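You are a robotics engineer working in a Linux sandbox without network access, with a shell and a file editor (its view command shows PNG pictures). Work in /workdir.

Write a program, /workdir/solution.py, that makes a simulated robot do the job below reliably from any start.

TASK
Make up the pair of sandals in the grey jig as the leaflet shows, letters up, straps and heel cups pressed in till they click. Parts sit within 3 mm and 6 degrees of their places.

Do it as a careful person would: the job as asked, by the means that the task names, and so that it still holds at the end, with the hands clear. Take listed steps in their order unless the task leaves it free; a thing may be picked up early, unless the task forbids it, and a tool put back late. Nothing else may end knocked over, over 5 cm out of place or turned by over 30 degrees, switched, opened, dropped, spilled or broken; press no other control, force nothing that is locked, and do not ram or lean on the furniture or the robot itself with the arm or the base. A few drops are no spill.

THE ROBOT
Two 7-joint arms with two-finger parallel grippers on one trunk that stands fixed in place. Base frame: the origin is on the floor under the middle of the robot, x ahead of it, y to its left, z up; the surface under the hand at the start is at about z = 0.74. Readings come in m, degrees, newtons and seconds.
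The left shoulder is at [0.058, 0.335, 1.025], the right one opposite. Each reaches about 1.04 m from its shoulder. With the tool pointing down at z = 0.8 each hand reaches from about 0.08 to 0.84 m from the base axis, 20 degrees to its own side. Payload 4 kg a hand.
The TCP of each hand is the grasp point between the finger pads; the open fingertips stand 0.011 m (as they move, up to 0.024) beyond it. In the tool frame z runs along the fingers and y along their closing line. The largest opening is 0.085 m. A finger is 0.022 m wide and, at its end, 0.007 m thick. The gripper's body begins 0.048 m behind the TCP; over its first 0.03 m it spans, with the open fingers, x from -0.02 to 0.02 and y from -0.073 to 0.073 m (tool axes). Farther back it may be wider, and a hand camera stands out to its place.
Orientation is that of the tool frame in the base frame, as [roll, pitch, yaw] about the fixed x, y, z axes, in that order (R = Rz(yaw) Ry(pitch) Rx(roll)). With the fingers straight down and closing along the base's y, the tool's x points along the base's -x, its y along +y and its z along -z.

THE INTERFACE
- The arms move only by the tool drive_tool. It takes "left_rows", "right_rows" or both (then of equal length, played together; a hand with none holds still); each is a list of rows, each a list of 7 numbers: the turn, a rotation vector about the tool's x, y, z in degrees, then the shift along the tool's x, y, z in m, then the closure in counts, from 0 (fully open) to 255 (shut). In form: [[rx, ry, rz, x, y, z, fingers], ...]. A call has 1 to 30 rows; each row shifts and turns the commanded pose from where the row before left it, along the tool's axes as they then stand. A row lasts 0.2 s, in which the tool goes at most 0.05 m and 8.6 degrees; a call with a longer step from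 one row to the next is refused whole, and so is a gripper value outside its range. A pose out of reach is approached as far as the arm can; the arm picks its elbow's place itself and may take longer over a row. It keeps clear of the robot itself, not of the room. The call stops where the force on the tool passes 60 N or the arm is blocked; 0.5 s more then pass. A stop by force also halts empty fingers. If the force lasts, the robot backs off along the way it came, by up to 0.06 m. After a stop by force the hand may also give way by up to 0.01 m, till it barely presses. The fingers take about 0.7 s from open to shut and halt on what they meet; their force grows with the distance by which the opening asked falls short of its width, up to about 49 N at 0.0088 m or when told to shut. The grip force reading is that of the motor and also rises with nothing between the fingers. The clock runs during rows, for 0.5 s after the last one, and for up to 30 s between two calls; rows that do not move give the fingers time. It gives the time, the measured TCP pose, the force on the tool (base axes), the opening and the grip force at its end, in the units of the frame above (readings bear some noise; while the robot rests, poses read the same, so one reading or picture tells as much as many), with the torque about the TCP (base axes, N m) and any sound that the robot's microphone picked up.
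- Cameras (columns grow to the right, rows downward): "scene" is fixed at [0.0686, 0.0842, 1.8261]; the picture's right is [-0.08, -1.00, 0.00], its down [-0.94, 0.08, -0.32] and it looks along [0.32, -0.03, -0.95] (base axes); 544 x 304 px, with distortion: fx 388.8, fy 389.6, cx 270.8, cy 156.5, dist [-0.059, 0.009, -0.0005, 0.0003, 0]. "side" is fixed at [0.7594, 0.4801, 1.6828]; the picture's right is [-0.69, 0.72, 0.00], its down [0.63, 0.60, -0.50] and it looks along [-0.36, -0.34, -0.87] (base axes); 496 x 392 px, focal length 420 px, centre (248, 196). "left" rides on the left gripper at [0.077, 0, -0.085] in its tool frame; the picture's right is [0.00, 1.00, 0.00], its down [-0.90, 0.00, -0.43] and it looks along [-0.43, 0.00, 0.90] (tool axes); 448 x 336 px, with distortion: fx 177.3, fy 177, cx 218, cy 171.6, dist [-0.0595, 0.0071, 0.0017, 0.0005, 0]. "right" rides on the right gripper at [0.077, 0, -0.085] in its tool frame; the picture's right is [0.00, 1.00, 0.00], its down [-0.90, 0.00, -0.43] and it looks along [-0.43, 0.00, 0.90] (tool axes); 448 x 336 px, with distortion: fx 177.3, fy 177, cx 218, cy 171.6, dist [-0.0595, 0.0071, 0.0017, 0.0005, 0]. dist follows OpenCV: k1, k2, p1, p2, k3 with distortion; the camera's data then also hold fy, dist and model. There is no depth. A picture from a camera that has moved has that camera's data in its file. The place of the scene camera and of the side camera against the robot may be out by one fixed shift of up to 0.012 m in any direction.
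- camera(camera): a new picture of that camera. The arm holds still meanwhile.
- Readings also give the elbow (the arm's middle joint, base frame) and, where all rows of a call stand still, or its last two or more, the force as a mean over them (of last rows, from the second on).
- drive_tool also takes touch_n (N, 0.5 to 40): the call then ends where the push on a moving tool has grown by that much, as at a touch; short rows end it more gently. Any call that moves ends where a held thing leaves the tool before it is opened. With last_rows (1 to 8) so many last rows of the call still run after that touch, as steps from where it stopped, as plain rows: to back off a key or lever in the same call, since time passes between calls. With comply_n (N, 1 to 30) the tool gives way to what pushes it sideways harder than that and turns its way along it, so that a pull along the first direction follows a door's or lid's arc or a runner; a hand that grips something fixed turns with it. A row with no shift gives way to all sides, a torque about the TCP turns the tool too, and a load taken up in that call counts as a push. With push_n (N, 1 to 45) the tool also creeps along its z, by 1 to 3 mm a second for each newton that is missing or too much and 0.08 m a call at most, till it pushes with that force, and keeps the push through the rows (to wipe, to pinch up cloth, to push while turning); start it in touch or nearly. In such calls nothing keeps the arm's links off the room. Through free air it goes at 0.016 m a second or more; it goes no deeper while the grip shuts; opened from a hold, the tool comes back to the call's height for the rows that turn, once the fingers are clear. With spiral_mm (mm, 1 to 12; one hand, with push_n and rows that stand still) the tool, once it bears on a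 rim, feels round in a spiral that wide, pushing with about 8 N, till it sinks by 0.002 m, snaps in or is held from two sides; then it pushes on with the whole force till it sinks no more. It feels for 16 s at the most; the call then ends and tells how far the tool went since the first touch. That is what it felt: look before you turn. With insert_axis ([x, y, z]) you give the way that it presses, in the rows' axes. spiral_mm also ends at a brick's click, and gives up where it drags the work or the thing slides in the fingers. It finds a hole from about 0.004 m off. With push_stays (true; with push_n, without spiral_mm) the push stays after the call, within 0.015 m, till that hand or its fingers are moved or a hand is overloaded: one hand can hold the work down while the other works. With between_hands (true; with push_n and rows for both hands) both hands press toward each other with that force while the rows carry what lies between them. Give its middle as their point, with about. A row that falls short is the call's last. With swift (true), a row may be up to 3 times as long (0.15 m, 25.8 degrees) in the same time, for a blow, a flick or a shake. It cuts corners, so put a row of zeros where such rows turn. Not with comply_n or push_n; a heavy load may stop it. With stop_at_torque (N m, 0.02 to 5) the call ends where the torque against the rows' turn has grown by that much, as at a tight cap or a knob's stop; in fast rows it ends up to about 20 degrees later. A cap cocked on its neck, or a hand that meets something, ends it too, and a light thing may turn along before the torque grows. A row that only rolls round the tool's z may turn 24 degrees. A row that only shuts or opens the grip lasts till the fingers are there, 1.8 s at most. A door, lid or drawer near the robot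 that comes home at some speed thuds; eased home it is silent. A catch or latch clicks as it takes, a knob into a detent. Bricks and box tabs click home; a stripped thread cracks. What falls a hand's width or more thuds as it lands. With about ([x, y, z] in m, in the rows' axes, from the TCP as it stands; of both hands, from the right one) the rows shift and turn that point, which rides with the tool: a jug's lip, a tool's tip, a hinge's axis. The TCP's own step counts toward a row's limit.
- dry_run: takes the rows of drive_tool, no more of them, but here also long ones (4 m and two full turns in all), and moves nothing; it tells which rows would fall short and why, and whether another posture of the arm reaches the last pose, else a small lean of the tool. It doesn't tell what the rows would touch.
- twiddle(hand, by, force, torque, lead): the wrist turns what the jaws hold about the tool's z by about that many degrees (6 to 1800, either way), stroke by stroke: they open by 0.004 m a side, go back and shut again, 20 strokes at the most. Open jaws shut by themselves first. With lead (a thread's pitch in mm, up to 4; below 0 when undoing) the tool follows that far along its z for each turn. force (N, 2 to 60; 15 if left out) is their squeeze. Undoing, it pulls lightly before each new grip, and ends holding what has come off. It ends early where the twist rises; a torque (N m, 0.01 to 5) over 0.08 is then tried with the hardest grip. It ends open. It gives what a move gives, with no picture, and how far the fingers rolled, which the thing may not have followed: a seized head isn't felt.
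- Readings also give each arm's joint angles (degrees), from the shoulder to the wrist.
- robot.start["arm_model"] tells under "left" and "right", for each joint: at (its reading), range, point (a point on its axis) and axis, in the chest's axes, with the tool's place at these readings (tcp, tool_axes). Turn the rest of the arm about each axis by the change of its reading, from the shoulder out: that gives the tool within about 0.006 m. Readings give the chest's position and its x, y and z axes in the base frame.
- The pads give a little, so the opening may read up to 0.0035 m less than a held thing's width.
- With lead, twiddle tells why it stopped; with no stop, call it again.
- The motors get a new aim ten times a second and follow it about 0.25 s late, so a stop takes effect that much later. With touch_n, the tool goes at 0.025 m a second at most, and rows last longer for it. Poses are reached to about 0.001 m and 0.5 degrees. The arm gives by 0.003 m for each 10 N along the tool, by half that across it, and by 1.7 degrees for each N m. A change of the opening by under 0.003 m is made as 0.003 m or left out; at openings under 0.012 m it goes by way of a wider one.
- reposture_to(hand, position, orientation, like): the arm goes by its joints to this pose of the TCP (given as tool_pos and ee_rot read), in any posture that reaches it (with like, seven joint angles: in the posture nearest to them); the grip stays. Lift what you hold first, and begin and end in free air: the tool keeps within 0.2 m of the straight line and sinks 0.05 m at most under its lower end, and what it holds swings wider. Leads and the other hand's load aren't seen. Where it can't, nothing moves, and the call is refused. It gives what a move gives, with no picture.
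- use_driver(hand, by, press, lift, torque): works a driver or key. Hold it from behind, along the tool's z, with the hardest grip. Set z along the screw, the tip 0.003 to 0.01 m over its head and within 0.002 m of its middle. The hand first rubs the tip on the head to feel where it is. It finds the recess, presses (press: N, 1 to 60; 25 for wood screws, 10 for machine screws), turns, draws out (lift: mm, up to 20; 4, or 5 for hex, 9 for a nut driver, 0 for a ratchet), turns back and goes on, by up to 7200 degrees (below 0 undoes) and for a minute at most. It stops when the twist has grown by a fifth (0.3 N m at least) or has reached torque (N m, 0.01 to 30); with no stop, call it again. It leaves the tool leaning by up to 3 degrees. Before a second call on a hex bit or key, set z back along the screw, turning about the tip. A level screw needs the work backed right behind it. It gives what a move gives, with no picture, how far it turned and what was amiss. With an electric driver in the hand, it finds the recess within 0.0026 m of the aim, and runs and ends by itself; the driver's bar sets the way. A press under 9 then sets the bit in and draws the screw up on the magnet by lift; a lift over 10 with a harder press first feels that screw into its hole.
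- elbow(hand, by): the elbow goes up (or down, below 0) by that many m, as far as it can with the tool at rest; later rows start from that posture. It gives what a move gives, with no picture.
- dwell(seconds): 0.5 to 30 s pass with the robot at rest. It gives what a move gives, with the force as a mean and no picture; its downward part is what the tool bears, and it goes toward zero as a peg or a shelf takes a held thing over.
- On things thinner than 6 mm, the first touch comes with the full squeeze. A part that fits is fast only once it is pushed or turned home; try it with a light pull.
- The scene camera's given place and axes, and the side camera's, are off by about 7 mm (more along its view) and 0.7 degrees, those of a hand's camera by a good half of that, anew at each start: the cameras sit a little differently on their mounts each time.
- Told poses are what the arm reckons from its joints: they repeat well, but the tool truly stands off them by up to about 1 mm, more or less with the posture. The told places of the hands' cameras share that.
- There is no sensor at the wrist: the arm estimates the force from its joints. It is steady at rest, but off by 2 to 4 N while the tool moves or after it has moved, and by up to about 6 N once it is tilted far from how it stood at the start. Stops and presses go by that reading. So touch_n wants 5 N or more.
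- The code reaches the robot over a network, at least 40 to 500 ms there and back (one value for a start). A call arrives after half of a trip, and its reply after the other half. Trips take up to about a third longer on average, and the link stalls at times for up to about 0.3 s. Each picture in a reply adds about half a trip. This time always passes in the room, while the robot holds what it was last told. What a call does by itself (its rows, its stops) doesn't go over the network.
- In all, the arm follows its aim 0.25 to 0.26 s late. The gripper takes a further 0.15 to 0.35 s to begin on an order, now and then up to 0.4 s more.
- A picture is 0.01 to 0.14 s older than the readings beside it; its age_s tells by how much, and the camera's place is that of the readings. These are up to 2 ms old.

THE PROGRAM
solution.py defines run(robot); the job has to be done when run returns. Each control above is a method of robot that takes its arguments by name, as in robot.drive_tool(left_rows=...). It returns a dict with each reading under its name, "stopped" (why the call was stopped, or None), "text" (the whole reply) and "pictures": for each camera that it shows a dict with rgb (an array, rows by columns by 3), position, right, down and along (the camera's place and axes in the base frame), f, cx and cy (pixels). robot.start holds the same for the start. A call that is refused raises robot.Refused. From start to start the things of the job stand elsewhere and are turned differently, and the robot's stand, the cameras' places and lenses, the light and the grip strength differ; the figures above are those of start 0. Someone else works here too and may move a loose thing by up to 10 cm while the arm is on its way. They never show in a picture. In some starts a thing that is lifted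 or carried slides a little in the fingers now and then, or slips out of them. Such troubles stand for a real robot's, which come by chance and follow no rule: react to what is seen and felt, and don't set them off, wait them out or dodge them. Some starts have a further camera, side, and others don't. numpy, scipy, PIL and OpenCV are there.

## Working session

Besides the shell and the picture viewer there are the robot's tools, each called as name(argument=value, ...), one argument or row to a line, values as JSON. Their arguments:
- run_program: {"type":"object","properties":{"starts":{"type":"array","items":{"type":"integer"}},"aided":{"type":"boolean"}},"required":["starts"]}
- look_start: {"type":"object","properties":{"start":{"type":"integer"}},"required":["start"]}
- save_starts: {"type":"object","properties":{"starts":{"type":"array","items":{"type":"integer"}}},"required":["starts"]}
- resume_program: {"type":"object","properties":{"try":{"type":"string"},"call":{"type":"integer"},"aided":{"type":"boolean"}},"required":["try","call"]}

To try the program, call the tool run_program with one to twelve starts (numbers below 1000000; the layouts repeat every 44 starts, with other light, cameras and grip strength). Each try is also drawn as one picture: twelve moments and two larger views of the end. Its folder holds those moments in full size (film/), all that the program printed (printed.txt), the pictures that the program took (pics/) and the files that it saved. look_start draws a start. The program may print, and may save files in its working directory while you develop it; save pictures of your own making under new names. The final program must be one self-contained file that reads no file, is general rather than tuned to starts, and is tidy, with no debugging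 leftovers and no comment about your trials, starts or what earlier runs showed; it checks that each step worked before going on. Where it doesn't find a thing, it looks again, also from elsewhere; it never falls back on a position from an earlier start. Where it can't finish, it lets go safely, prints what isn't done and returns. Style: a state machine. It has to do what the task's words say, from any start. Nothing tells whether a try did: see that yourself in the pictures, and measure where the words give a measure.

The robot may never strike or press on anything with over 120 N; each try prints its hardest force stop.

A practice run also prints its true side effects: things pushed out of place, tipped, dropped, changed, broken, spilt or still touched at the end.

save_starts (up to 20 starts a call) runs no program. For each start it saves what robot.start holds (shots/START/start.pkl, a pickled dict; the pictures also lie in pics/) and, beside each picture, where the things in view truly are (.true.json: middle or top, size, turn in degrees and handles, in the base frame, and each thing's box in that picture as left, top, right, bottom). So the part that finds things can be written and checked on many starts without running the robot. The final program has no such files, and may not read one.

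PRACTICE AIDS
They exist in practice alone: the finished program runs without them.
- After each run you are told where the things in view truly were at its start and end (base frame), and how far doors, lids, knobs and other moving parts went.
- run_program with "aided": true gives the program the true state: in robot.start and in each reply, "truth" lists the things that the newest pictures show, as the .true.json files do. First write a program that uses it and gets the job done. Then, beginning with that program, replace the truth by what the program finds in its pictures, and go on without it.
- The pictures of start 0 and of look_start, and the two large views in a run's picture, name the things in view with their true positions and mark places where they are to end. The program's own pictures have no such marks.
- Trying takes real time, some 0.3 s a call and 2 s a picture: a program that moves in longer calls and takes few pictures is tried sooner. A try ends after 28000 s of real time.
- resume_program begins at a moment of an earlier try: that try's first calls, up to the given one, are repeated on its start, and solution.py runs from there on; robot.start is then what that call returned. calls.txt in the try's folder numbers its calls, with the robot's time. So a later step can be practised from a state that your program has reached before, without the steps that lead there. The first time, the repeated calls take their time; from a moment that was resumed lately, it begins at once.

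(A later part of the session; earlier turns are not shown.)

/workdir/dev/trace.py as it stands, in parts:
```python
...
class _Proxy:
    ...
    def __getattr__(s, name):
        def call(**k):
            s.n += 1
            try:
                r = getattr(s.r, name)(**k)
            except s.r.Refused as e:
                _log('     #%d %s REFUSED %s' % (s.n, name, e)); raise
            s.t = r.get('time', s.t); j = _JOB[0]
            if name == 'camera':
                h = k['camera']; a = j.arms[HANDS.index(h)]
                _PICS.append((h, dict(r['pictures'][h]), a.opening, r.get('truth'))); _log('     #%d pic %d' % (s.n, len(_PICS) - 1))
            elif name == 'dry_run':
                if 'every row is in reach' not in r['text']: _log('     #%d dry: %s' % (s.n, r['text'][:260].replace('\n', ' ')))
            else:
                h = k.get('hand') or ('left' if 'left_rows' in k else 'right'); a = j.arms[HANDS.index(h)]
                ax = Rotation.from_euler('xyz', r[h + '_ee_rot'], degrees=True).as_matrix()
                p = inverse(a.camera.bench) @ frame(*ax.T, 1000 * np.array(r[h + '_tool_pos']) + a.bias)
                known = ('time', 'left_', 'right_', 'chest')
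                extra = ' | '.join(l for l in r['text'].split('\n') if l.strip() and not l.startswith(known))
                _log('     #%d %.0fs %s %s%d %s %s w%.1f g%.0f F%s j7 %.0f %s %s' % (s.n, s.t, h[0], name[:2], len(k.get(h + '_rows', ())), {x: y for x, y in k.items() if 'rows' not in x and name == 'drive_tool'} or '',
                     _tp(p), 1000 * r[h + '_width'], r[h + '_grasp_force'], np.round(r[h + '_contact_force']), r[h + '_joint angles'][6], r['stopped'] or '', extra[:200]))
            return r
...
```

```bash
cd /workdir/runs/011_start39; ls; grep -v ' pic ' log.txt | head -150 | cut -c1-230
```

```text
calls.txt
dump.pkl
film
film.png
log.txt
pics
printed.txt
solution.py
FIND_BENCH [outsole of the left sandal] 
     #1 7s l re0  [-199.8  539.4  300.3] t0 h-0 w85.2 g0 F[ 0. -1.  0.] j7 21  
     #3 14s r re0  [-199.7 -539.9  299.8] t0 h-0 w85.2 g0 F[-0.  1.  1.] j7 20  
     #6 18s l dr8  [-137.8  450.9  148. ] t0 h-0 w85.2 g0 F[-1. -0.  0.] j7 -28  left joints allow a turn about the tool's z of: [240.0, -250.0]
     #9 21s l dr7  [-137.   259.8  150.3] t0 h-0 w85.2 g0 F[-0.  0. -0.] j7 -52  left joints allow a turn about the tool's z of: [260.0, -210.0]
     #12 23s l dr7  [-136.6   70.1  150.5] t0 h-0 w85.2 g0 F[ 0. -0.  2.] j7 -67  left joints allow a turn about the tool's z of: [260.0, -180.0]
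     #15 26s l dr6  [ 28.7  71.  132.7] t15 h-0 w85.2 g0 F[ 1. -2.  1.] j7 -62  left joints allow a turn about the tool's z of: [250.0, -170.0]
     #18 28s l dr7  [ 26.9 259.6 133.2] t15 h-0 w85.2 g0 F[-1. -1.  2.] j7 -52  left joints allow a turn about the tool's z of: [240.0, -200.0]
     #21 31s l dr7  [ 28.2 449.7 133.2] t15 h-0 w85.2 g0 F[-1. -1.  1.] j7 -31  left joints allow a turn about the tool's z of: [220.0, -230.0]
     #24 34s l dr11  [-260.2  635.1  299.9] t0 h-0 w85.2 g0 F[-1. -1.  0.] j7 20  left joints allow a turn about the tool's z of: [210.0, -210.0]
     #25 36s l re0  [-259.9  634.2  298.8] t0 h-0 w85.2 g0 F[-1. -0.  1.] j7 21  
     #27 38s r dr7  [-137.8 -449.5  150. ] t0 h0 w85.2 g0 F[-0.  1. -1.] j7 -2  right joints allow a turn about the tool's z of: [260.0, -210.0]
     #30 41s r dr7  [-135.9 -259.8  150.5] t0 h-0 w85.2 g0 F[-2.  0.  0.] j7 -28  right joints allow a turn about the tool's z of: [250.0, -240.0]
     #33 43s r dr7  [-137.1  -69.9  150.5] t0 h-0 w85.2 g0 F[-2.  0. -0.] j7 -53  right joints allow a turn about the tool's z of: [210.0, -260.0]
     #36 46s r dr6  [ 28.  -70.7 132.5] t15 h0 w85.2 g0 F[-2. -1. -0.] j7 -52  right joints allow a turn about the tool's z of: [200.0, -240.0]
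     #39 48s r dr7  [  27.4 -259.8  132.6] t15 h0 w85.2 g0 F[-2.  1.  0.] j7 -32  right joints allow a turn about the tool's z of: [230.0, -220.0]
     #42 51s r dr7  [  26.4 -449.7  133. ] t15 h0 w85.2 g0 F[-1.  1. -0.] j7 -7  right joints allow a turn about the tool's z of: [240.0, -200.0]
  parts 16 bench [585.  -91.2 739.4] leaflet [ 170. -148.  450.  360.]
  cpu 30s
CHOOSE [outsole of the left sandal] 
  plan FIT left outsole left c0.3 w68+12 d1.5 [ 78.1 190.5  34.3] t0 h-5 > [28.  62.  27.6] t0 h-5
APPROACH [outsole of the left sandal] left outsole [ 50.1 190.4  20.2] r[-0.1 -0.  -0. ]
     #45 84s r dr10  [-255.  -448.6  300.6] t0 h-0 w85.2 g0 F[-0.  0.  1.] j7 18  right joints allow a turn about the tool's z of: [210.0, -210.0]
     #46 85s r re0  [-256.6 -450.2  298.7] t0 h-0 w85.2 g0 F[-0. -1.  0.] j7 20  
     #48 89s l dr16  [ 24.8 149.9  80. ] t0 h-5 w85.2 g0 F[ 0. -0.  1.] j7 -43  left joints allow a turn about the tool's z of: [230.0, -180.0]
     #51 91s l dr4  [ 32.1 240.1  79.6] t0 h-5 w85.2 g0 F[-1. -1.  0.] j7 -38  left joints allow a turn about the tool's z of: [230.0, -190.0]
     #54 93s l dr4  [ 78.1 189.8  64.3] t0 h-5 w85.2 g0 F[-0.  1.  1.] j7 -35  left joints allow a turn about the tool's z of: [220.0, -180.0]
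  refit left midsole True sup 0.99 n2 moved 0.4/0 -> [ 48.3 284.3  20.2] r[-0.1 -0.  -0.2] err [ 0.4 -1.9 -0.4]
  refit left outsole True sup 0.99 n3 moved 0.4/0 -> [ 50.3 190.3  20. ] r[-0.1  0.   0. ] err [ 0.4 -0.8 -1.1]
     #57 96s l dr3  [ 78.4 190.7  64.2] t0 h-5 w85.2 g0 F[-1.  1.  1.] j7 -35  left joints allow a turn about the tool's z of: [220.0, -180.0]
  plan FIT left outsole left c0.3 w68+12 d1.5 [ 78.4 190.4  34.1] t0 h-5 > [28.  62.  27.6] t0 h-5
PICK [outsole of the left sandal] left outsole [ 50.3 190.3  20. ] r[-0.1  0.   0. ]
     #59 97s l dr2  [ 78.4 190.7  64.2] t0 h-5 w80.4 g0 F[-1.  1.  1.] j7 -35  left joints allow a turn about the tool's z of: [220.0, -180.0]
     #60 98s l dr1  [ 78.7 191.2  59.7] t0 h-5 w80.4 g0 F[-1. -1.  2.] j7 -35  left joints allow a turn about the tool's z of: [220.0, -180.0]
     #61 100s l dr5 {'touch_n': 10.0} [ 77.9 189.9  46.7] t0 h-5 w80.4 g0 F[0. 0. 0.] j7 -36  left joints allow a turn about the tool's z of: [220.0, -180.0]
     #62 102s l dr5 {'touch_n': 10.0} [ 78.7 190.1  33.9] t0 h-5 w80.4 g0 F[-1.  0.  3.] j7 -36  left joints allow a turn about the tool's z of: [220.0, -180.0]
     #63 103s l dr2  [ 79.  190.4  34.9] t0 h-5 w56.9 g2 F[-0.  0.  4.] j7 -36  left joints allow a turn about the tool's z of: [220.0, -180.0]
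RELEASE [outsole of the left sandal] left outsole [ 50.3 190.3  20. ] r[-0.1  0.   0. ]
     #64 105s l dr2  [ 78.7 190.3  33.8] t0 h-5 w80.8 g0 F[-1. -1.  0.] j7 -36  left joints allow a turn about the tool's z of: [220.0, -180.0]
     #65 106s l dr2  [ 78.4 190.4  64.2] t0 h-5 w80.8 g0 F[-0. -0.  1.] j7 -36  left joints allow a turn about the tool's z of: [220.0, -180.0]
INSPECT [outsole of the left sandal] left outsole [ 50.3 190.3  20. ] r[-0.1  0.   0. ]
     #67 108s l dr5  [ -9.7 235.7  84. ] t0 h0 w80.8 g0 F[-1.  0.  0.] j7 -48  left joints allow a turn about the tool's z of: [240.0, -200.0]
     #68 109s l dr2  [ -9.6 235.4  84.1] t0 h0 w85.2 g0 F[-1.  1.  0.] j7 -47  left joints allow a turn about the tool's z of: [240.0, -200.0]
     #71 111s l dr4  [ -9.8 145.9  84.5] t0 h-0 w85.2 g0 F[-1.  1.  1.] j7 -52  left joints allow a turn about the tool's z of: [240.0, -180.0]
     #74 113s l dr4  [ 40.2 190.3  84.4] t0 h-0 w85.2 g0 F[-0.  0.  0.] j7 -44  left joints allow a turn about the tool's z of: [230.0, -180.0]
  refit left midsole True sup 0.99 n3 moved 0.4/0 -> [ 48.2 284.5  19.9] r[ 0.   0.  -0.2] err [ 0.3 -1.6 -0.7]
  refit left outsole True sup 0.98 n3 moved 0.8/0 -> [ 50.1 189.7  19.7] r[-0.1 -0.1  0. ] err [ 0.2 -1.5 -1.4]
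CHOOSE [outsole of the left sandal] 
  plan FIT left outsole left c0.5 w68+12 d1.5 [ 78.1 189.7  33.9] t0 h175 > [28.  62.  27.6] t0 h175
APPROACH [outsole of the left sandal] left outsole [ 50.1 189.7  19.7] r[-0.1 -0.1  0. ]
     #77 120s l dr26  [132.1 231.2  80.6] t0 h175 w85.2 g0 F[ 0. -0. -0.] j7 149  left joints allow a turn about the tool's z of: [20.0, -340.0]
     #80 123s l dr5  [124.4 140.6  78.7] t0 h175 w85.2 g0 F[-2. -1.  1.] j7 148  left joints allow a turn about the tool's z of: [20.0, -330.0]
     #83 126s l dr4  [ 77.9 188.3  64.1] t0 h175 w85.2 g0 F[ 0. -0.  1.] j7 136  left joints allow a turn about the tool's z of: [40.0, -360.0]
  refit left midsole True sup 0.99 n3 moved 1.2/0 -> [ 47.2 285.1  20. ] r[-0.3  0.  -0.1] err [-0.8 -1.1 -0.5]
  refit left outsole True sup 1.00 n3 moved 1.1/1 -> [ 49.2 190.3  20. ] r[ 0.6 -0.1 -0. ] err [-0.8 -0.9 -1.1]
     #86 128s l dr3  [ 77.6 190.1  64. ] t1 h175 w85.2 g0 F[-1. -0.  1.] j7 136  left joints allow a turn about the tool's z of: [40.0, -360.0]
  plan FIT left outsole left c0.5 w68+12 d1.5 [ 77.2 190.2  34.1] t1 h175 > [28.  62.  27.6] t0 h175
PICK [outsole of the left sandal] left outsole [ 49.2 190.3  20. ] r[ 0.6 -0.1 -0. ]
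     #88 130s l dr2  [ 77.6 190.1  64.2] t1 h175 w80.4 g0 F[-0. -0.  1.] j7 136  left joints allow a turn about the tool's z of: [40.0, -360.0]
     #89 131s l dr1  [ 76.3 190.3  59.8] t1 h175 w80.4 g0 F[ 0. -0.  1.] j7 135  left joints allow a turn about the tool's z of: [40.0, -360.0]
     #90 132s l dr5 {'touch_n': 10.0} [ 78.  189.6  46.4] t1 h175 w80.4 g0 F[-2. -1.  2.] j7 135  left joints allow a turn about the tool's z of: [40.0, -360.0]
     #91 134s l dr5 {'touch_n': 10.0} [ 76.5 190.7  34.1] t1 h175 w80.4 g0 F[-2.  1.  1.] j7 135  left joints allow a turn about the tool's z of: [40.0, -360.0]
     #92 136s l dr2  [ 76.8 190.8  35.4] t1 h175 w56.9 g2 F[-1.  1.  3.] j7 135  left joints allow a turn about the tool's z of: [40.0, -360.0]
RELEASE [outsole of the left sandal] left outsole [ 49.2 190.3  20. ] r[ 0.6 -0.1 -0. ]
     #93 137s l dr2  [ 76.8 190.8  34.7] t1 h175 w80.8 g0 F[-1.  0.  1.] j7 135  left joints allow a turn about the tool's z of: [40.0, -360.0]
     #94 138s l dr3  [ 77.  190.3  64.2] t1 h175 w80.8 g0 F[-2.  1.  1.] j7 136  left joints allow a turn about the tool's z of: [40.0, -360.0]
INSPECT [outsole of the left sandal] left outsole [ 49.2 190.3  20. ] r[ 0.6 -0.1 -0. ]
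     #96 145s l dr26  [-10.8 235.3  83.3] t0 h0 w80.8 g0 F[-1. -1. -0.] j7 -44  left joints allow a turn about the tool's z of: [240.0, -200.0]
     #97 146s l dr2  [-11.7 235.3  83.3] t0 h0 w84.8 g0 F[-1.  0.  1.] j7 -44  left joints allow a turn about the tool's z of: [240.0, -200.0]
     #100 149s l dr4  [-10.9 146.   84.1] t0 h0 w84.8 g0 F[-1. -0.  1.] j7 -50  left joints allow a turn about the tool's z of: [240.0, -180.0]
     #103 152s l dr4  [ 39.3 189.4  85.1] t0 h-0 w84.8 g0 F[-0. -0.  1.] j7 -42  left joints allow a turn about the tool's z of: [230.0, -180.0]
  refit left midsole True sup 0.99 n3 moved 1.6/0 -> [ 48.4 284.1  20.3] r[-0.3 -0.  -0.2] err [ 0.5 -2.1 -0.3]
  refit left outsole True sup 0.99 n3 moved 0.9/1 -> [ 50.  189.9  20. ] r[-0.2 -0.2  0.5] err [ 0.1 -1.2 -1.1]
CHOOSE [outsole of the left sandal] 
  plan FIT left outsole left c1.3 w68+12 d1.5 [ 78.  190.2  34.2] t0 h-5 > [28.  62.  27.6] t0 h-5
APPROACH [outsole of the left sandal] left outsole [ 50.  189.9  20. ] r[-0.2 -0.2  0.5]
     #106 154s l dr3  [ 24.3 148.8  79. ] t0 h-5 w84.8 g0 F[-1. -0.  0.] j7 -42  left joints allow a turn about the tool's z of: [230.0, -180.0]
     #109 156s l dr4  [ 31.6 240.1  78.8] t0 h-5 w84.8 g0 F[-1.  0.  1.] j7 -36  left joints allow a turn about the tool's z of: [230.0, -190.0]
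     #112 158s l dr4  [ 77.4 189.9  63.8] t0 h-5 w84.8 g0 F[-2.  0.  1.] j7 -34  left joints allow a turn about the tool's z of: [220.0, -180.0]
  refit left midsole True sup 1.00 n2 moved 0.3/0 -> [ 48.2 284.3  20.3] r[-0.1 -0.  -0.2] err [ 0.3 -1.9 -0.3]
  refit left outsole True sup 0.99 n3 moved 0.2/0 -> [ 50.2 190.   20. ] r[ 0.2 -0.   0.4] err [ 0.2 -1.2 -1.1]
     #115 160s l dr4  [ 25.4 193.1  67.5] t0 h3 w84.8 g0 F[-0.  1.  1.] j7 -47  left joints allow a turn about the tool's z of: [240.0, -180.0]
  plan FIT left outsole left c1.1 w55+12 d1.4 [ 25.  193.1  37.4] t0 h3 > [-25.2  65.4  30.8] t0 h3
PICK [outsole of the left sandal] left outsole [ 50.2 190.   20. ] r[ 0.2 -0.   0.4]
     #117 162s l dr2  [ 25.3 193.1  67.5] t0 h3 w66.8 g0 F[-0.  1.  1.] j7 -47  left joints allow a turn about the tool's z of: [240.0, -180.0]
     #118 163s l dr1  [ 25.1 193.4  63.2] t0 h4 w66.8 g0 F[-1.  0.  1.] j7 -47  left joints allow a turn about the tool's z of: [240.0, -180.0]
     #119 165s l dr5 {'touch_n': 10.0} [ 25.6 193.2  49.2] t0 h3 w66.8 g0 F[-0. -1.  1.] j7 -47  left joints allow a turn about the tool's z of: [240.0, -180.0]
     #120 166s l dr4 {'touch_n': 10.0} [ 24.3 192.5  37.6] t0 h3 w66.8 g0 F[-0.  0.  1.] j7 -48  left joints allow a turn about the tool's z of: [240.0, -180.0]
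     #121 168s l dr2  [ 24.4 192.6  38.1] t0 h3 w43.7 g2 F[-1.  1.  3.] j7 -48  left joints allow a turn about the tool's z of: [240.0, -180.0]
     #122 170s l dr4  [ 24.4 193.1  62.5] t0 h3 w43.7 g2 F[-1.  0.  0.] j7 -47  left joints allow a turn about the tool's z of: [240.0, -180.0]
  hold sup 0.37 slid [2.9 0.8 6.2] rot [ -0.2 -18.8   0.4] -> [ 49.9 189.8  39. ] r[-1.1 18.6  0.1] err [ 1.  -1.2 -0.6]
CARRY [outsole of the left sandal] left outsole [ 49.9 189.8  39. ] r[-1.1 18.6  0.1]
     #125 172s l dr6  [-32.   64.4  44. ] t19 h3 w42.8 g0 F[ 1. -1.  0.] j7 -83  left joints allow a turn about the tool's z of: [270.0, -170.0]
ALIGN [outsole of the left sandal] left outsole [ 49.9 189.8  39. ] r[-1.1 18.6  0.1]
  hold sup 0.32 slid [ 11.3  -0.9 -13.1] rot [  1.7 -18.3   3.4] -> [ 3.6 63.3 46.1] r[ 1.9 18.2 -2.5] err [ 5.6 -0.2 32.5]
  goal off [-0.3  0.3  0.1] r[ 0.  0. -0.]
LAY_ASIDE [outsole of the left sandal] left outsole [ 3.6 63.3 46.1] r[ 1.9 18.2 -2.5]
     #127 174s l dr15 {'touch_n': 10.0} [-31.3  64.6  41.6] t19 h3 w42.8 g0 F[ 0. -1.  0.] j7 -83 stopped in row 4 (left hand): the force on the tool changed by as much as was asked; the commanded pose now lies on the row's line, 
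RELEASE [outsole of the left sandal] left outsole [ 3.6 63.3 46.1] r[ 1.9 18.2 -2.5]
     #128 176s l dr2  [-31.2  64.6  41.6] t19 h3 w66.8 g0 F[ 0. -1.  0.] j7 -83  left joints allow a turn about the tool's z of: [270.0, -170.0]
     #129 177s l dr2  [-41.3  64.2  70. ] t19 h3 w66.8 g0 F[-0. -1.  0.] j7 -82  left joints allow a turn about the tool's z of: [270.0, -170.0]
INSPECT [outsole of the left sandal] left outsole [ 4.1 63.2 43.8] r[ 2.  18.4 -2.6]
     #131 179s l dr5  [-52.9 108.1 108.3] t0 h-0 w66.8 g0 F[-1.  0.  1.] j7 -54  left joints allow a turn about the tool's z of: [250.0, -180.0]
     #132 181s l dr2  [-52.9 108.  108.2] t0 h-0 w84.8 g0 F[-1.  0.  1.] j7 -54  left joints allow a turn about the tool's z of: [250.0, -180.0]
     #135 183s l dr4  [-53.4  17.7 107.1] t0 h-0 w84.8 g0 F[-1.  0.  1.] j7 -58  left joints allow a turn about the tool's z of: [250.0, -160.0]
     #138 185s l dr4  [ -2.9  63.5 107.3] t0 h-0 w84.8 g0 F[0. 0. 1.] j7 -51  left joints allow a turn about the tool's z of: [240.0, -160.0]
  refit left outsole False sup 0.28 n3 moved 0.0/0 -> [ 4.1 63.2 43.8] r[ 2.  18.4 -2.6] err [ 6.1 -0.3 30.2]
CHOOSE [outsole of the left sandal] 
PRESS [outsole of the left sandal] left outsole [ 1.  62.2 11.5] r[-0.1 -0.1  0.6]
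     #141 188s l dr4  [15.1 62.6 62.1] t1 h-0 w84.8 g0 F[-0. -0.  0.] j7 -49  left joints allow a turn about the tool's z of: [240.0, -160.0]
     #142 190s l dr2  [15.3 62.6 62.2] t0 h-0 w0.0 g33 F[ 0. -0.  0.] j7 -49  left joints allow a turn about the tool's z of: [240.0, -160.0]
     #143 191s l dr1  [15.5 61.7 44.8] t0 h-0 w0.0 g34 F[-1.  0.  0.] j7 -49  left joints allow a turn about the tool's z of: [240.0, -160.0]
     #144 192s l dr2 {'touch_n': 10.0} [14.4 62.4 41.2] t0 h0 w0.0 g33 F[-1. -2.  2.] j7 -50  left joints allow a turn about the tool's z of: [240.0, -160.0]
     #145 193s l dr2 {'touch_n': 10.0} [14.5 62.5 41.2] t0 h0 w0.0 g33 F[-3.  2. 11.] j7 -50  left joints allow a turn about the tool's z of: [240.0, -160.0]
     #146 195s l dr6 {'push_n': 10} [14.5 62.5 41.2] t0 h0 w0.0 g33 F[-3.  2. 11.] j7 -50  left joints allow a turn about the tool's z of: [240.0, -160.0]
     #147 196s l dr2  [14.  62.3 60.8] t0 h0 w0.0 g34 F[-1. -0. -0.] j7 -50  left joints allow a turn about the tool's z of: [240.0, -160.0]
CHOOSE [outsole of the right sandal] 
  plan FIT right outsole right c0.5 w68+12 d-0.0 [  78.  -190.    35.9] t0 h5 > [ 28.  -62.   28.1] t0 h5
APPROACH [outsole of the right sandal] right outsole [  50.1 -190.1   19.6] r[-0.  -0.3  0.2]
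     #149 201s l dr17  [-253.1  631.9  301.6] t0 h0 w0.0 g34 F[-1.  0.  0.] j7 30  left joints allow a turn about the tool's z of: [210.0, -210.0]
     #150 203s l re0  [-255.6  630.1  299.4] t0 h-0 w0.0 g33 F[-0.  0.  0.] j7 21  
     #152 206s r dr12  [  33.3 -238.9   80.3] t0 h5 w85.2 g0 F[-1. -0.  0.] j7 -23  right joints allow a turn about the tool's z of: [220.0, -210.0]
     #155 208s r dr4  [  23.7 -149.    81.3] t0 h5 w85.2 g0 F[ 0. -0. -0.] j7 -33  right joints allow a turn about the tool's z of: [210.0, -220.0]
     #158 210s r dr4  [  77.5 -190.7   65.1] t0 h5 w85.2 g0 F[-1. -0.  0.] j7 -24  right joints allow a turn about the tool's z of: [200.0, -210.0]
  refit right midsole True sup 1.00 n2 moved 0.4/1 -> [  40.9 -278.5   20.4] r[-0.9 -0.1 -2. ] err [ 1.1 -0.3  0.8]
  refit right outsole True sup 0.95 n3 moved 0.3/0 -> [  49.8 -190.2   19.7] r[-0.2 -0.2 -0.1] err [ 1.  -1.  -0.5]
     #161 212s r dr3  [  77.6 -190.1   64.7] t0 h5 w85.2 g0 F[-1. -0. -1.] j7 -24  right joints allow a turn about the tool's z of: [200.0, -210.0]
  plan FIT right outsole right c0.4 w68+12 d0.5 [  77.7 -190.2   34.9] t0 h5 > [ 28.  -62.   27.6] t0 h5
PICK [outsole of the right sandal] right outsole [  49.8 -190.2   19.7] r[-0.2 -0.2 -0.1]
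     #163 214s r dr2  [  77.8 -190.4   65.2] t0 h5 w81.1 g0 F[-1. -1. -0.] j7 -24  right joints allow a turn about the tool's z of: [200.0, -210.0]
     #164 215s r dr1  [  77.8 -190.2   60.9] t0 h5 w81.1 g0 F[-1. -1.  0.] j7 -24  right joints allow a turn about the tool's z of: [200.0, -210.0]
     #165 217s r dr5 {'touch_n': 10.0} [  77.4 -190.2   46.3] t0 h5 w81.1 g0 F[-2. -0.  0.] j7 -25  right joints allow a turn about the tool's z of: [200.0, -210.0]
     #166 218s r dr4 {'touch_n': 10.0} [  78.4 -189.9   34.9] t0 h4 w81.1 g0 F[-1.  0. -0.] j7 -26  right joints allow a turn about the tool's z of: [200.0, -210.0]
     #167 220s r dr2  [  78.8 -190.2   36. ] t0 h5 w56.9 g2 F[-1. -0.  2.] j7 -26  right joints allow a turn about the tool's z of: [200.0, -210.0]
RELEASE [outsole of the right sandal] right outsole [  49.8 -190.2   19.7] r[-0.2 -0.2 -0.1]
     #168 221s r dr2  [  78.5 -190.1   35.1] t0 h5 w80.8 g0 F[-1. -0. -1.] j7 -26  right joints allow a turn about the tool's z of: [200.0, -210.0]
     #169 222s r dr2  [  78.2 -189.5   65. ] t0 h5 w80.8 g0 F[-1. -0. -1.] j7 -25  right joints allow a turn about the tool's z of: [200.0, -210.0]
INSPECT [outsole of the right sandal] right outsole [  49.8 -190.2   19.7] r[-0.2 -0.2 -0.1]
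     #171 224s r dr5  [ -10.7 -146.3   84.3] t0 h-0 w80.8 g0 F[-1.  0. -0.] j7 -40  right joints allow a turn about the tool's z of: [210.0, -230.0]
     #172 226s r dr2  [ -10.8 -146.2   84.4] t0 h-0 w85.2 g0 F[-1.  1.  0.] j7 -40  right joints allow a turn about the tool's z of: [210.0, -230.0]
     #175 228s r dr4  [  -9.7 -234.9   84.5] t0 h0 w85.2 g0 F[-1.  1.  1.] j7 -31  right joints allow a turn about the tool's z of: [220.0, -230.0]
     #178 230s r dr4  [  40.3 -189.1   84.1] t0 h0 w85.2 g0 F[-2.  0. -1.] j7 -31  right joints allow a turn about the tool's z of: [210.0, -220.0]
  refit right midsole True sup 0.96 n3 moved 0.3/0 -> [  41.  -278.8   20.3] r[-0.8 -0.  -2.1] err [ 1.2 -0.6  0.7]
  refit right outsole True sup 0.97 n3 moved 0.2/0 -> [  50.  -190.2   19.7] r[-0.2 -0.3 -0.1] err [ 1.2 -1.  -0.5]
CHOOSE [outsole of the right sandal] 
  plan FIT right outsole right c0.7 w68+12 d0.5 [  77.9 -190.2   34.9] t0 h-175 > [ 28.  -62.   27.6] t0 h-175
APPROACH [outsole of the right sandal] right outsole [  50.  -190.2   19.7] r[-0.2 -0.3 -0.1]
     #181 237s r dr26  [ 123.6 -141.7   78.8] t0 h-175 w85.2 g0 F[-2.  2.  1.] j7 150  right joints allow a turn about the tool's z of: [360.0, -20.0]
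     #184 240s r dr4  [ 131.3 -230.4   81.5] t0 h-175 w85.2 g0 F[-2.  1. -0.] j7 157  right joints allow a turn about the tool's z of: [360.0, -20.0]
     #187 242s r dr4  [  77.6 -189.7   64.4] t1 h-175 w85.2 g0 F[-1.  1.  0.] j7 144  right joints allow a turn about the tool's z of: [360.0, -30.0]
```

```bash
cd /workdir; sed -i "s/known = ('time', 'left_', 'right_', 'chest')/known = ('time', 'left_', 'right_', 'chest', 'left joints', 'right joints')/; s/r\['stopped'\] or '', extra\[:200\]/(r['stopped'] or '').replace('the force on the tool changed by as much as was asked', 'TOUCH')[:60], extra.replace(r['stopped'] or '~', '')[:200]/" dev/trace.py
cat > tools/L <<'EOF'
#!/bin/bash
# usage: L run [from-call] [to-call] [-s]  (log without pictures; -s: states only)
f=$(ls -d /workdir/runs/*$1 | tail -1)/log.txt
awk -v a=${2:-0} -v b=${3:-99999} -v s=$4 '/^     #/{n=substr($1,2)+0; if(s=="-s" && $0 !~ /dry:|REFUSED|heard|left the|blocked|passed/) next} n>=a && n<=b' $f | grep -v ' pic [0-9]' | sed -E "s/(left|right) joints allow.*\]//; s/ +/ /g; s/\[ /[/g; s/ of the (l|r)[a-z]* sandal/ \1/; s/'touch_n': /T/; s/'push_n': /P/; s/stopped in row//; s/\((left|right) hand\)://" | cut -c1-${W:-200}
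EOF
chmod +x tools/L; tools/L 011_start39 190 420 -s; grep -n -i "outsole\|grip(" dev/e[1-4].py | head -30
```

```text
 plan FIT right outsole right c0.7 w68+12 d0.5 [77.1 -189.6 34.9] t0 h-175 > [28. -62. 27.6] t0 h-175
PICK [outsole r] right outsole [49.1 -189.7 19.8] r[-0.3 -0.1 -0.1]
RELEASE [outsole r] right outsole [49.1 -189.7 19.8] r[-0.3 -0.1 -0.1]
INSPECT [outsole r] right outsole [49.1 -189.7 19.8] r[-0.3 -0.1 -0.1]
 refit right midsole True sup 0.96 n3 moved 1.1/0 -> [40.9 -278.8 20.3] r[-1. 0. -2.1] err [1.1 -0.6 0.6]
 refit right outsole True sup 0.96 n3 moved 0.9/0 -> [49.9 -190.1 19.5] r[-0.2 -0.2 -0.2] err [1.1 -0.9 -0.7]
CHOOSE [outsole r] 
 plan FIT right outsole right c1.1 w55+12 d1.4 [24.7 -193.3 36.8] t0 h-3 > [-25.2 -65.4 30.8] t0 h-3
APPROACH [outsole r] right outsole [49.9 -190.1 19.5] r[-0.2 -0.2 -0.2]
 refit right midsole True sup 0.98 n3 moved 0.5/0 -> [40.9 -278.4 20.6] r[-0.6 -0.1 -2. ] err [1.1 -0.2 0.9]
 refit right outsole True sup 0.97 n3 moved 0.7/0 -> [49.9 -189.9 20.1] r[0. -0.3 -0.1] err [1.1 -0.7 -0.1]
 plan FIT right outsole right c1.1 w55+12 d1.4 [24.6 -193.2 37.4] t0 h-3 > [-25.2 -65.4 30.8] t0 h-3
PICK [outsole r] right outsole [49.9 -189.9 20.1] r[0. -0.3 -0.1]
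 hold sup 0.37 slid [2.9 0.3 5.7] rot [-0.1 -18.2 -0.6] -> [49.4 -189.5 38.1] r[0.8 17.8 0.5] err [0.6 -0.4 -0.6]
CARRY [outsole r] right outsole [49.4 -189.5 38.1] r[0.8 17.8 0.5]
ALIGN [outsole r] right outsole [49.4 -189.5 38.1] r[0.8 17.8 0.5]
 hold LOST
RELEASE [outsole r] right outsole [49.4 -189.5 38.1] r[0.8 17.8 0.5]
INSPECT [outsole r] right outsole [-0. -61.5 30.8] r[0.1 0.2 0.1]
 refit right outsole True sup 0.98 n3 moved 19.2/1 -> [0.8 -61.9 11.6] r[-0.4 -0.3 -0.7] err [1.1 -0.6 -0.6]
CHOOSE [outsole r] 
PRESS [outsole r] right outsole [0.8 -61.9 11.6] r[-0.4 -0.3 -0.7]
CHOOSE [midsole l] 
 plan FIT left midsole left c0.3 w68+12 d1.5 [76.2 284.2 34.4] t0 h-5 > [28. 62. 33.6] t0 h-5
APPROACH [midsole l] left midsole [48.2 284.3 20.3] r[-0.1 -0. -0.2]
 refit left footbed True sup 0.98 n3 moved 0.3/0 -> [50.3 394.3 20. ] r[-0. 0.1 0. ] err [0.4 -0.8 -0.6]
 refit left midsole True sup 1.00 n3 moved 0.4/0 -> [48.2 284.5 20. ] r[-0. 0. -0.2] err [0.3 -1.6 -0.6]
 plan FIT left midsole left c0.3 w68+12 d1.5 [76.3 284.5 34.1] t0 h-5 > [28. 62. 33.6] t0 h-5
PICK [midsole l] left midsole [48.2 284.5 20. ] r[-0. 0. -0.2]
 hold sup 0.99 slid [-0.2 -0.1 0. ] rot [0. -0.1 0.2] -> [48.1 284.3 44.6] r[-0.1 0.1 -0.2] err [0.2 -1.8 0. ]
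CARRY [midsole l] left midsole [48.1 284.3 44.6] r[-0.1 0.1 -0.2]
 #275 341s l dr8 [29.2 71. 57.8] t0 h-5 w56.9 g0 F[-0. 0. 1.] j7 -46  7  the held thing left the tool; the commanded pose is now the measured one | stopped in row 7 (left hand): the held thing left th
 hold LOST
RELEASE [midsole l] left midsole [48.1 284.3 44.6] r[-0.1 0.1 -0.2]
INSPECT [midsole l] left midsole [0.3 70.8 42.4] r[0. 0.1 -0.2]
 refit left midsole False sup 0.17 n3 moved 0.0/0 -> [0.3 70.8 42.4] r[0. 0.1 -0.2] err [-21.6 -85.4 29.8]
CHOOSE [midsole l] 
 plan PARK red strap left c2.5 w56+12 d0.2 [-140.4 53.6 18.8] t0 h-6 > [45.8 232.4 26.6] t0 h-90
APPROACH [midsole l] red strap [-136.6 53.3 7.4] r[-123.7 6.5 124.3]
 refit red strap True sup 0.82 n3 moved 0.5/1 -> [-136.1 53.3 7.4] r[-124.6 6.3 123.8] err [0.3 -1.5 -0.2]
 plan PARK red strap left c0.3 w56+12 d0.2 [-140. 53.7 18.8] t0 h-6 > [45.8 232.4 26.6] t0 h-90
PICK [midsole l] red strap [-136.1 53.3 7.4] r[-124.6 6.3 123.8]
 hold sup 0.71 slid [-0.3 0.4 0. ] rot [0. -0.9 0.5] -> [-136.4 53. 31.9] r[-123.4 6.5 124.5] err [1. -0.8 -0.7]
CARRY [midsole l] red strap [-136.4 53. 31.9] r[-123.4 6.5 124.5]
ALIGN [midsole l] red strap [-136.4 53. 31.9] r[-123.4 6.5 124.5]
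 hold sup 0.90 slid [-0.1 0.1 0.1] rot [0.2 0.2 0. ] -> [45.6 229.3 33.2] r[-69.8 68.8 68.8] err [-0.4 -1.3 -0.4]
 hold sup 0.91 slid [-0.2 0.1 0.1] rot [-0. 0.1 -0.3] -> [45.5 228.5 27. ] r[-69.7 69.3 69.6] err [-0.5 -1.1 -0.6]
LOWER [midsole l] red strap [45.5 228.5 27. ] r[-69.7 69.3 69.6]
RELEASE [midsole l] red strap [45.5 228.5 27. ] r[-69.7 69.3 69.6]
INSPECT [midsole l] red strap [46.1 228.2 15.2] r[-69.4 69.2 68.9]
 refit red strap True sup 0.93 n3 moved 1.3/0 -> [47.3 228.3 15.6] r[-69. 69.5 69.1] err [0.4 -1.3 -0. ]
 refit left midsole True sup 0.99 n3 moved 0.4/0 -> [22.5 156. 12.5] r[23.3 -1.5 7. ] err [0.5 -1.4 -0.3]
CHOOSE [midsole l] 
 plan PARK red strap left c2.0 w56+12 d0.2 [47.4 232.1 27. ] t0 h-90 > [45.8 232.4 26.6] t0 h-90
APPROACH [midsole l] red strap [47.3 228.3 15.6] r[-69. 69.5 69.1]
 refit red strap True sup 0.98 n3 moved 0.9/1 -> [46.5 228. 15.3] r[-69.5 69.5 68.6] err [-0.4 -1.6 -0.3]
 plan PARK red strap left c0.5 w56+12 d-0.0 [46.5 232. 28.2] t1 h-90 > [45.8 232.4 27.9] t0 h-90
PICK [midsole l] red strap [46.5 228. 15.3] r[-69.5 69.5 68.6]
 hold sup 0.92 slid [-0.2 0. 0.1] rot [-0.1 -0.7 0. ] -> [46.2 227.9 39.7] r[-69.3 69.1 68.9] err [-0.7 -1.7 -0.9]
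CARRY [midsole l] red strap [46.2 227.9 39.7] r[-69.3 69.1 68.9]
ALIGN [midsole l] red strap [46.2 227.9 39.7] r[-69.3 69.1 68.9]
 hold sup 0.91 slid [-0. 0. 0.1] rot [0.1 -0.1 0. ] -> [46.3 229.1 33.1] r[-69.2 69. 68.8] err [-0.6 -1.5 -0.5]
 hold sup 0.89 slid [-0. 0. -0.] rot [-0. 0.3 0. ] -> [45. 228.2 26.3] r[-69.5 69.4 69.3] err [0. -1.4 -0.3]
LOWER [midsole l] red strap [45. 228.2 26.3] r[-69.5 69.4 69.3]
RELEASE [midsole l] red strap [45. 228.2 26.3] r[-69.5 69.4 69.3]
INSPECT [midsole l] red strap [46. 228.4 15.4] r[-69. 69.1 69.2]
 refit red strap True sup 0.93 n3 moved 0.8/1 -> [46.7 228.4 15.9] r[-69.3 69.7 69.3] err [0.7 -1.2 0.3]
 refit left midsole True sup 0.99 n3 moved 0.3/0 -> [22.3 155.8 12.7] r[23.2 -1.4 7.1] err [0.4 -1.5 -0.1]
CHOOSE [midsole l] 
 plan PARK red strap left c2.0 w56+12 d0.2 [46.7 232.3 27.3] t0 h-90 > [45.8 232.4 26.6] t0 h-90
APPROACH [midsole l] red strap [46.7 228.4 15.9] r[-69.3 69.7 69.3]
 refit red strap True sup 0.96 n3 moved 0.8/0 -> [46.1 228.5 15.4] r[-69.6 69.6 69.2] err [0.2 -1. -0.2]
 plan PARK red strap left c0.1 w56+12 d0.2 [46.1 232.5 26.8] t0 h-90 > [45.8 232.4 26.6] t0 h-90
PICK [midsole l] red strap [46.1 228.5 15.4] r[-69.6 69.6 69.2]
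 hold sup 0.90 slid [0.3 -0.4 0.1] rot [0.4 -0.8 -0.6] -> [46.6 228.7 39.1] r[-69.7 68.6 69.9] err [-0.4 -1.9 -0.5]
CARRY [midsole l] red strap [46.6 228.7 39.1] r[-69.7 68.6 69.9]
ALIGN [midsole l] red strap [46.6 228.7 39.1] r[-69.7 68.6 69.9]
 hold sup 0.92 slid [-0.2 0. 0.1] rot [0. 0.3 0. ] -> [45.7 229.3 33.2] r[-69.5 69.4 68.9] err [-0.2 -1.2 -0.4]
 hold sup 0.93 slid [0.1 0. -0.1] rot [-0.1 -0. -0.2] -> [45.4 228.4 26.4] r[-69.4 69.3 69.8] err [-0.6 -1.2 -0.2]
LOWER [midsole l] red strap [45.4 228.4 26.4] r[-69.4 69.3 69.8]
RELEASE [midsole l] red strap [45.4 228.4 26.4] r[-69.4 69.3 69.8]
INSPECT [midsole l] red strap [46.2 229.2 15.3] r[-69.3 69.3 69.7]
 refit red strap True sup 0.93 n3 moved 1.8/0 -> [46.8 227.6 15.3] r[-69.3 69.7 69.6] err [-0.2 -1. -0.3]
 refit left midsole True sup 0.99 n3 moved 0.6/0 -> [22.2 155.7 12.1] r[23.1 -1.4 7. ] err [0.3 -1.7 -0.7]
CHOOSE [midsole l] 
 plan PARK red strap left c2.4 w56+12 d-0.0 [46.9 231.5 28.2] t0 h-90 > [45.8 232.4 27.9] t0 h-90
APPROACH [midsole l] red strap [46.8 227.6 15.3] r[-69.3 69.7 69.6]
 refit red strap True sup 0.96 n3 moved 0.8/1 -> [46.2 227.2 15.6] r[-69.8 69.3 69.1] err [-0.7 -1.3 0. ]
 plan PARK red strap left c0.1 w56+12 d0.2 [46.2 231.2 27. ] t0 h-90 > [45.8 232.4 26.6] t0 h-90
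PICK [midsole l] red strap [46.2 227.2 15.6] r[-69.8 69.3 69.1]
dev/e3.py:9:            b.grip(h,g); print(g,b.last['left_width'],b.last['left_grasp_force'],end=' | ')
dev/e3.py:15:            b.mv(h,[*p[:2],0.13],R,cnt(wo)); b.mv(h,p+Z*0.012,R); b.mv(h,p,R,touch_n=8,step=0.004); b.grip(h,255,tag+' grip'); b.mv(h,p+Z*0.02,R,step=0.005); b.mv(h,[*p[:2],0.13],R,tag=tag+' up'); b.snap(h,tag+' held')
dev/e3.py:19:            b.grip(h,cnt(wo),tag+' open'); b.mv(h,[*p[:2],0.1],R); b.snap(h,tag+' done'); b.tr(tag)
dev/e3.py:21:        pick([0.078,0.19,0.021],R180,0.069,0.082,'left sandal outsole'); put([0.028,Y,0.013],R180,0.069,0.078,'left sandal outsole')
dev/e3.py:28:            b.mv(h,[xx,Y,0.12],R180,255); b.grip(h,255); b.mv(h,[xx,Y,0.033+top+0.024+0.012],R180)
dev/e4.py:5:        h='left'; b.grip(h,0)
dev/e4.py:20:        b.mv(h,p+Z*0.08,R,255*(1-0.066/0.085)); b.mv(h,p+Z*0.02,R,tag='pre'); b.snap(h,'pre'); b.mv(h,p,R,touch_n=10,step=0.004); b.grip(h,255,'grip'); b.snap(h,'grip'); print(b.last['right_joint angles'])
dev/e4.py:28:        b.mv(h,p2+Z*0.009,R2,touch_n=10,step=0.002,tag='in'); b.grip(h,255*(1-0.066/0.085),'open'); b.mv(h,p2+Z*0.05,R2); b.snap(h,'done'); b.tr('red')
```

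```bash
cd /workdir; tools/L 011_start39 268 276; ls runs; grep -h -i " grip\| up" runs/00[5-8]*/printed.txt | cut -c1-200 | head -30; head -c 900 runs/007*/printed.txt; tools/L 011_start39 | grep -A8 "^PICK.*red" | head -10
```

```text
 #268 332s l dr1 [76.2 284.3 60.3] t0 h-5 w80.8 g0 F[-1. -0. -0.] j7 -30 
 #269 334s l dr5 {T10.0} [76.6 284.3 46.3] t1 h-5 w80.8 g0 F[0. -1. -1.] j7 -31 
 #270 335s l dr5 {T10.0} [76. 284.5 34.6] t0 h-5 w80.8 g0 F[1. -0. 0.] j7 -31 
 #271 337s l dr2 [76. 284.6 34.8] t0 h-5 w68.4 g42 F[0. -1. 1.] j7 -31 
 #272 339s l dr4 [75.8 284.5 59.1] t0 h-5 w68.4 g43 F[-0. -1. -0.] j7 -31 
 hold sup 0.99 slid [-0.2 -0.1 0. ] rot [0. -0.1 0.2] -> [48.1 284.3 44.6] r[-0.1 0.1 -0.2] err [0.2 -1.8 0. ]
CARRY [midsole l] left midsole [48.1 284.3 44.6] r[-0.1 0.1 -0.2]
 #275 341s l dr8 [29.2 71. 57.8] t0 h-5 w56.9 g0 F[-0. 0. 1.] j7 -46  7  the held thing left the tool; the commanded pose is now the measured one | stopped in row 7 (left hand): the held thing left th
 hold LOST
RELEASE [midsole l] left midsole [48.1 284.3 44.6] r[-0.1 0.1 -0.2]
004_start1
005_start0
006_start2
007_start0
008_start0
009_start32
010_start12
010_start14
010_start17
010_start2
010_start22
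010_start28
010_start39
010_start4
010_start40
010_start43
010_start6
011_start39
left sandal outsole grip t 40.0 [ 77.9 190.1  38.8] F [-1.0, -0.1, 2.0] w 0.034 43.6
left sandal outsole up t 42.5 [ 77.4 190.  130.8] F [-0.7, -1.5, -2.2] w 0.034 43.7
left sandal midsole grip t 58.7 [ 77.5 291.2  39. ] F [0.0, -1.3, 2.6] w 0.0699 48.4
left sandal midsole up t 61.4 [ 77.6 292.  130.6] F [0.1, -1.1, -2.8] w 0.0699 48.7
left sandal footbed grip t 78.0 [ 73.6 391.3  37.9] F [-1.2, -0.2, -1.1] w 0.0697 47.8
left sandal footbed up t 80.4 [ 72.  391.4 129.9] F [-0.7, -0.8, -0.9] w 0.0697 47.9
cushion grip t 97.2 [-162.8  318.    28. ] F [-0.9, -2.0, -0.5] w 0.0212 49.0
cushion up t 99.9 [-163.5  318.3  130.8] F [-0.1, -0.1, -2.3] w 0.0212 48.5
yellow grip t 118.5 [-112.   230.4   41.9] F [-1.5, -0.1, -0.6] w 0.0545 48.0
yellow up t 121.7 [-113.3  229.4  129.2] F [-1.0, 0.8, -2.5] w 0.0545 48.8
blue grip t 154.9 [-112.3  279.9   42.8] F [0.9, -0.5, -1.3] w 0.0465 48.2
blue up t 157.4 [-111.3  280.   131.2] F [-1.2, -2.8, 0.0] w 0.0465 47.9
cup grip t 190.4 [-112.4  335.1   43.5] F [-1.7, -0.3, 2.4] w 0.0432 47.9
cup up t 192.8 [-111.9  334.7  130.6] F [-0.6, -1.3, -1.3] w 0.0432 47.7
0 0.0851 0.0 | 40 0.0725 0.1 | 80 0.0584 0.1 | 120 0.0453 0.0 | 160 0.0313 0.0 | 200 0.0184 0.0 | 220 0.0113 0.2 | 255 0.0 35.1 | 200 0.0179 0.0 | 120 0.0449 0.1 | 40 0.072 0.1 | 0 0.0849 0.1 | 
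left sandal outsole grip t 40.0 [ 77.9 190.1  38.8] F [-1.0, -0.1, 2.0] w 0.034 43.6
left sandal outsole up t 42.5 [ 77.4 190.  130.8] F [-0.7, -1.5, -2.2] w 0.034 43.7
   truth left sandal outsole [-1. 61. 41.] 2.0 1
left sandal outsole down t 49.5 [28.1 61.9 34.2] F [0.7, 0.3, -0.4] w 0.034 43.8 stopped in row 11 (left hand): the force on the tool changed by as much as was asked; the commanded pose now lies on the row's line, as far along as the tool got
left sandal outsole open t 51.4 [28.2 61.9 34.2] F [1.1, 0.1, -1.0] w 0.0789 0.0
   truth left sandal outsole [ 0. 62. 22.] 0.0 0
left sandal midsole grip t 58.7 [ 77.5 291.2  39. ] F [0.0, -1.3, 2.6] w 0.0699 48.4
left sandal midsole up t 61.4PICK [midsole l] red strap [-136.1 53.3 7.4] r[-124.6 6.3 123.8]
 #301 368s l dr2 [-140.4 53.5 49.4] t0 h-6 w67.9 g0 F[-0. -1. 0.] j7 -68 
 #302 369s l dr1 [-139.5 54.1 44.4] t0 h-6 w67.9 g0 F[-1. -0. 1.] j7 -68 
 #303 371s l dr5 {T10.0} [-140.1 53.4 30.9] t1 h-6 w67.9 g0 F[-1. 0. 1.] j7 -69 
 #304 372s l dr5 {T10.0} [-140.1 53.6 18.7] t1 h-6 w67.9 g0 F[-0. -1. 1.] j7 -70 
 #305 374s l dr2 [-140.1 53.3 19.5] t0 h-6 w55.9 g43 F[-0. -2. 2.] j7 -69 
 #306 375s l dr4 [-140.4 53.7 44.3] t0 h-6 w55.9 g43 F[0. -0. 0.] j7 -68 
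 hold sup 0.71 slid [-0.3 0.4 0. ] rot [0. -0.9 0.5] -> [-136.4 53. 31.9] r[-123.4 6.5 124.5] err [1. -0.8 -0.7]
CARRY [midsole l] red strap [-136.4 53. 31.9] r[-123.4 6.5 124.5]
--
```

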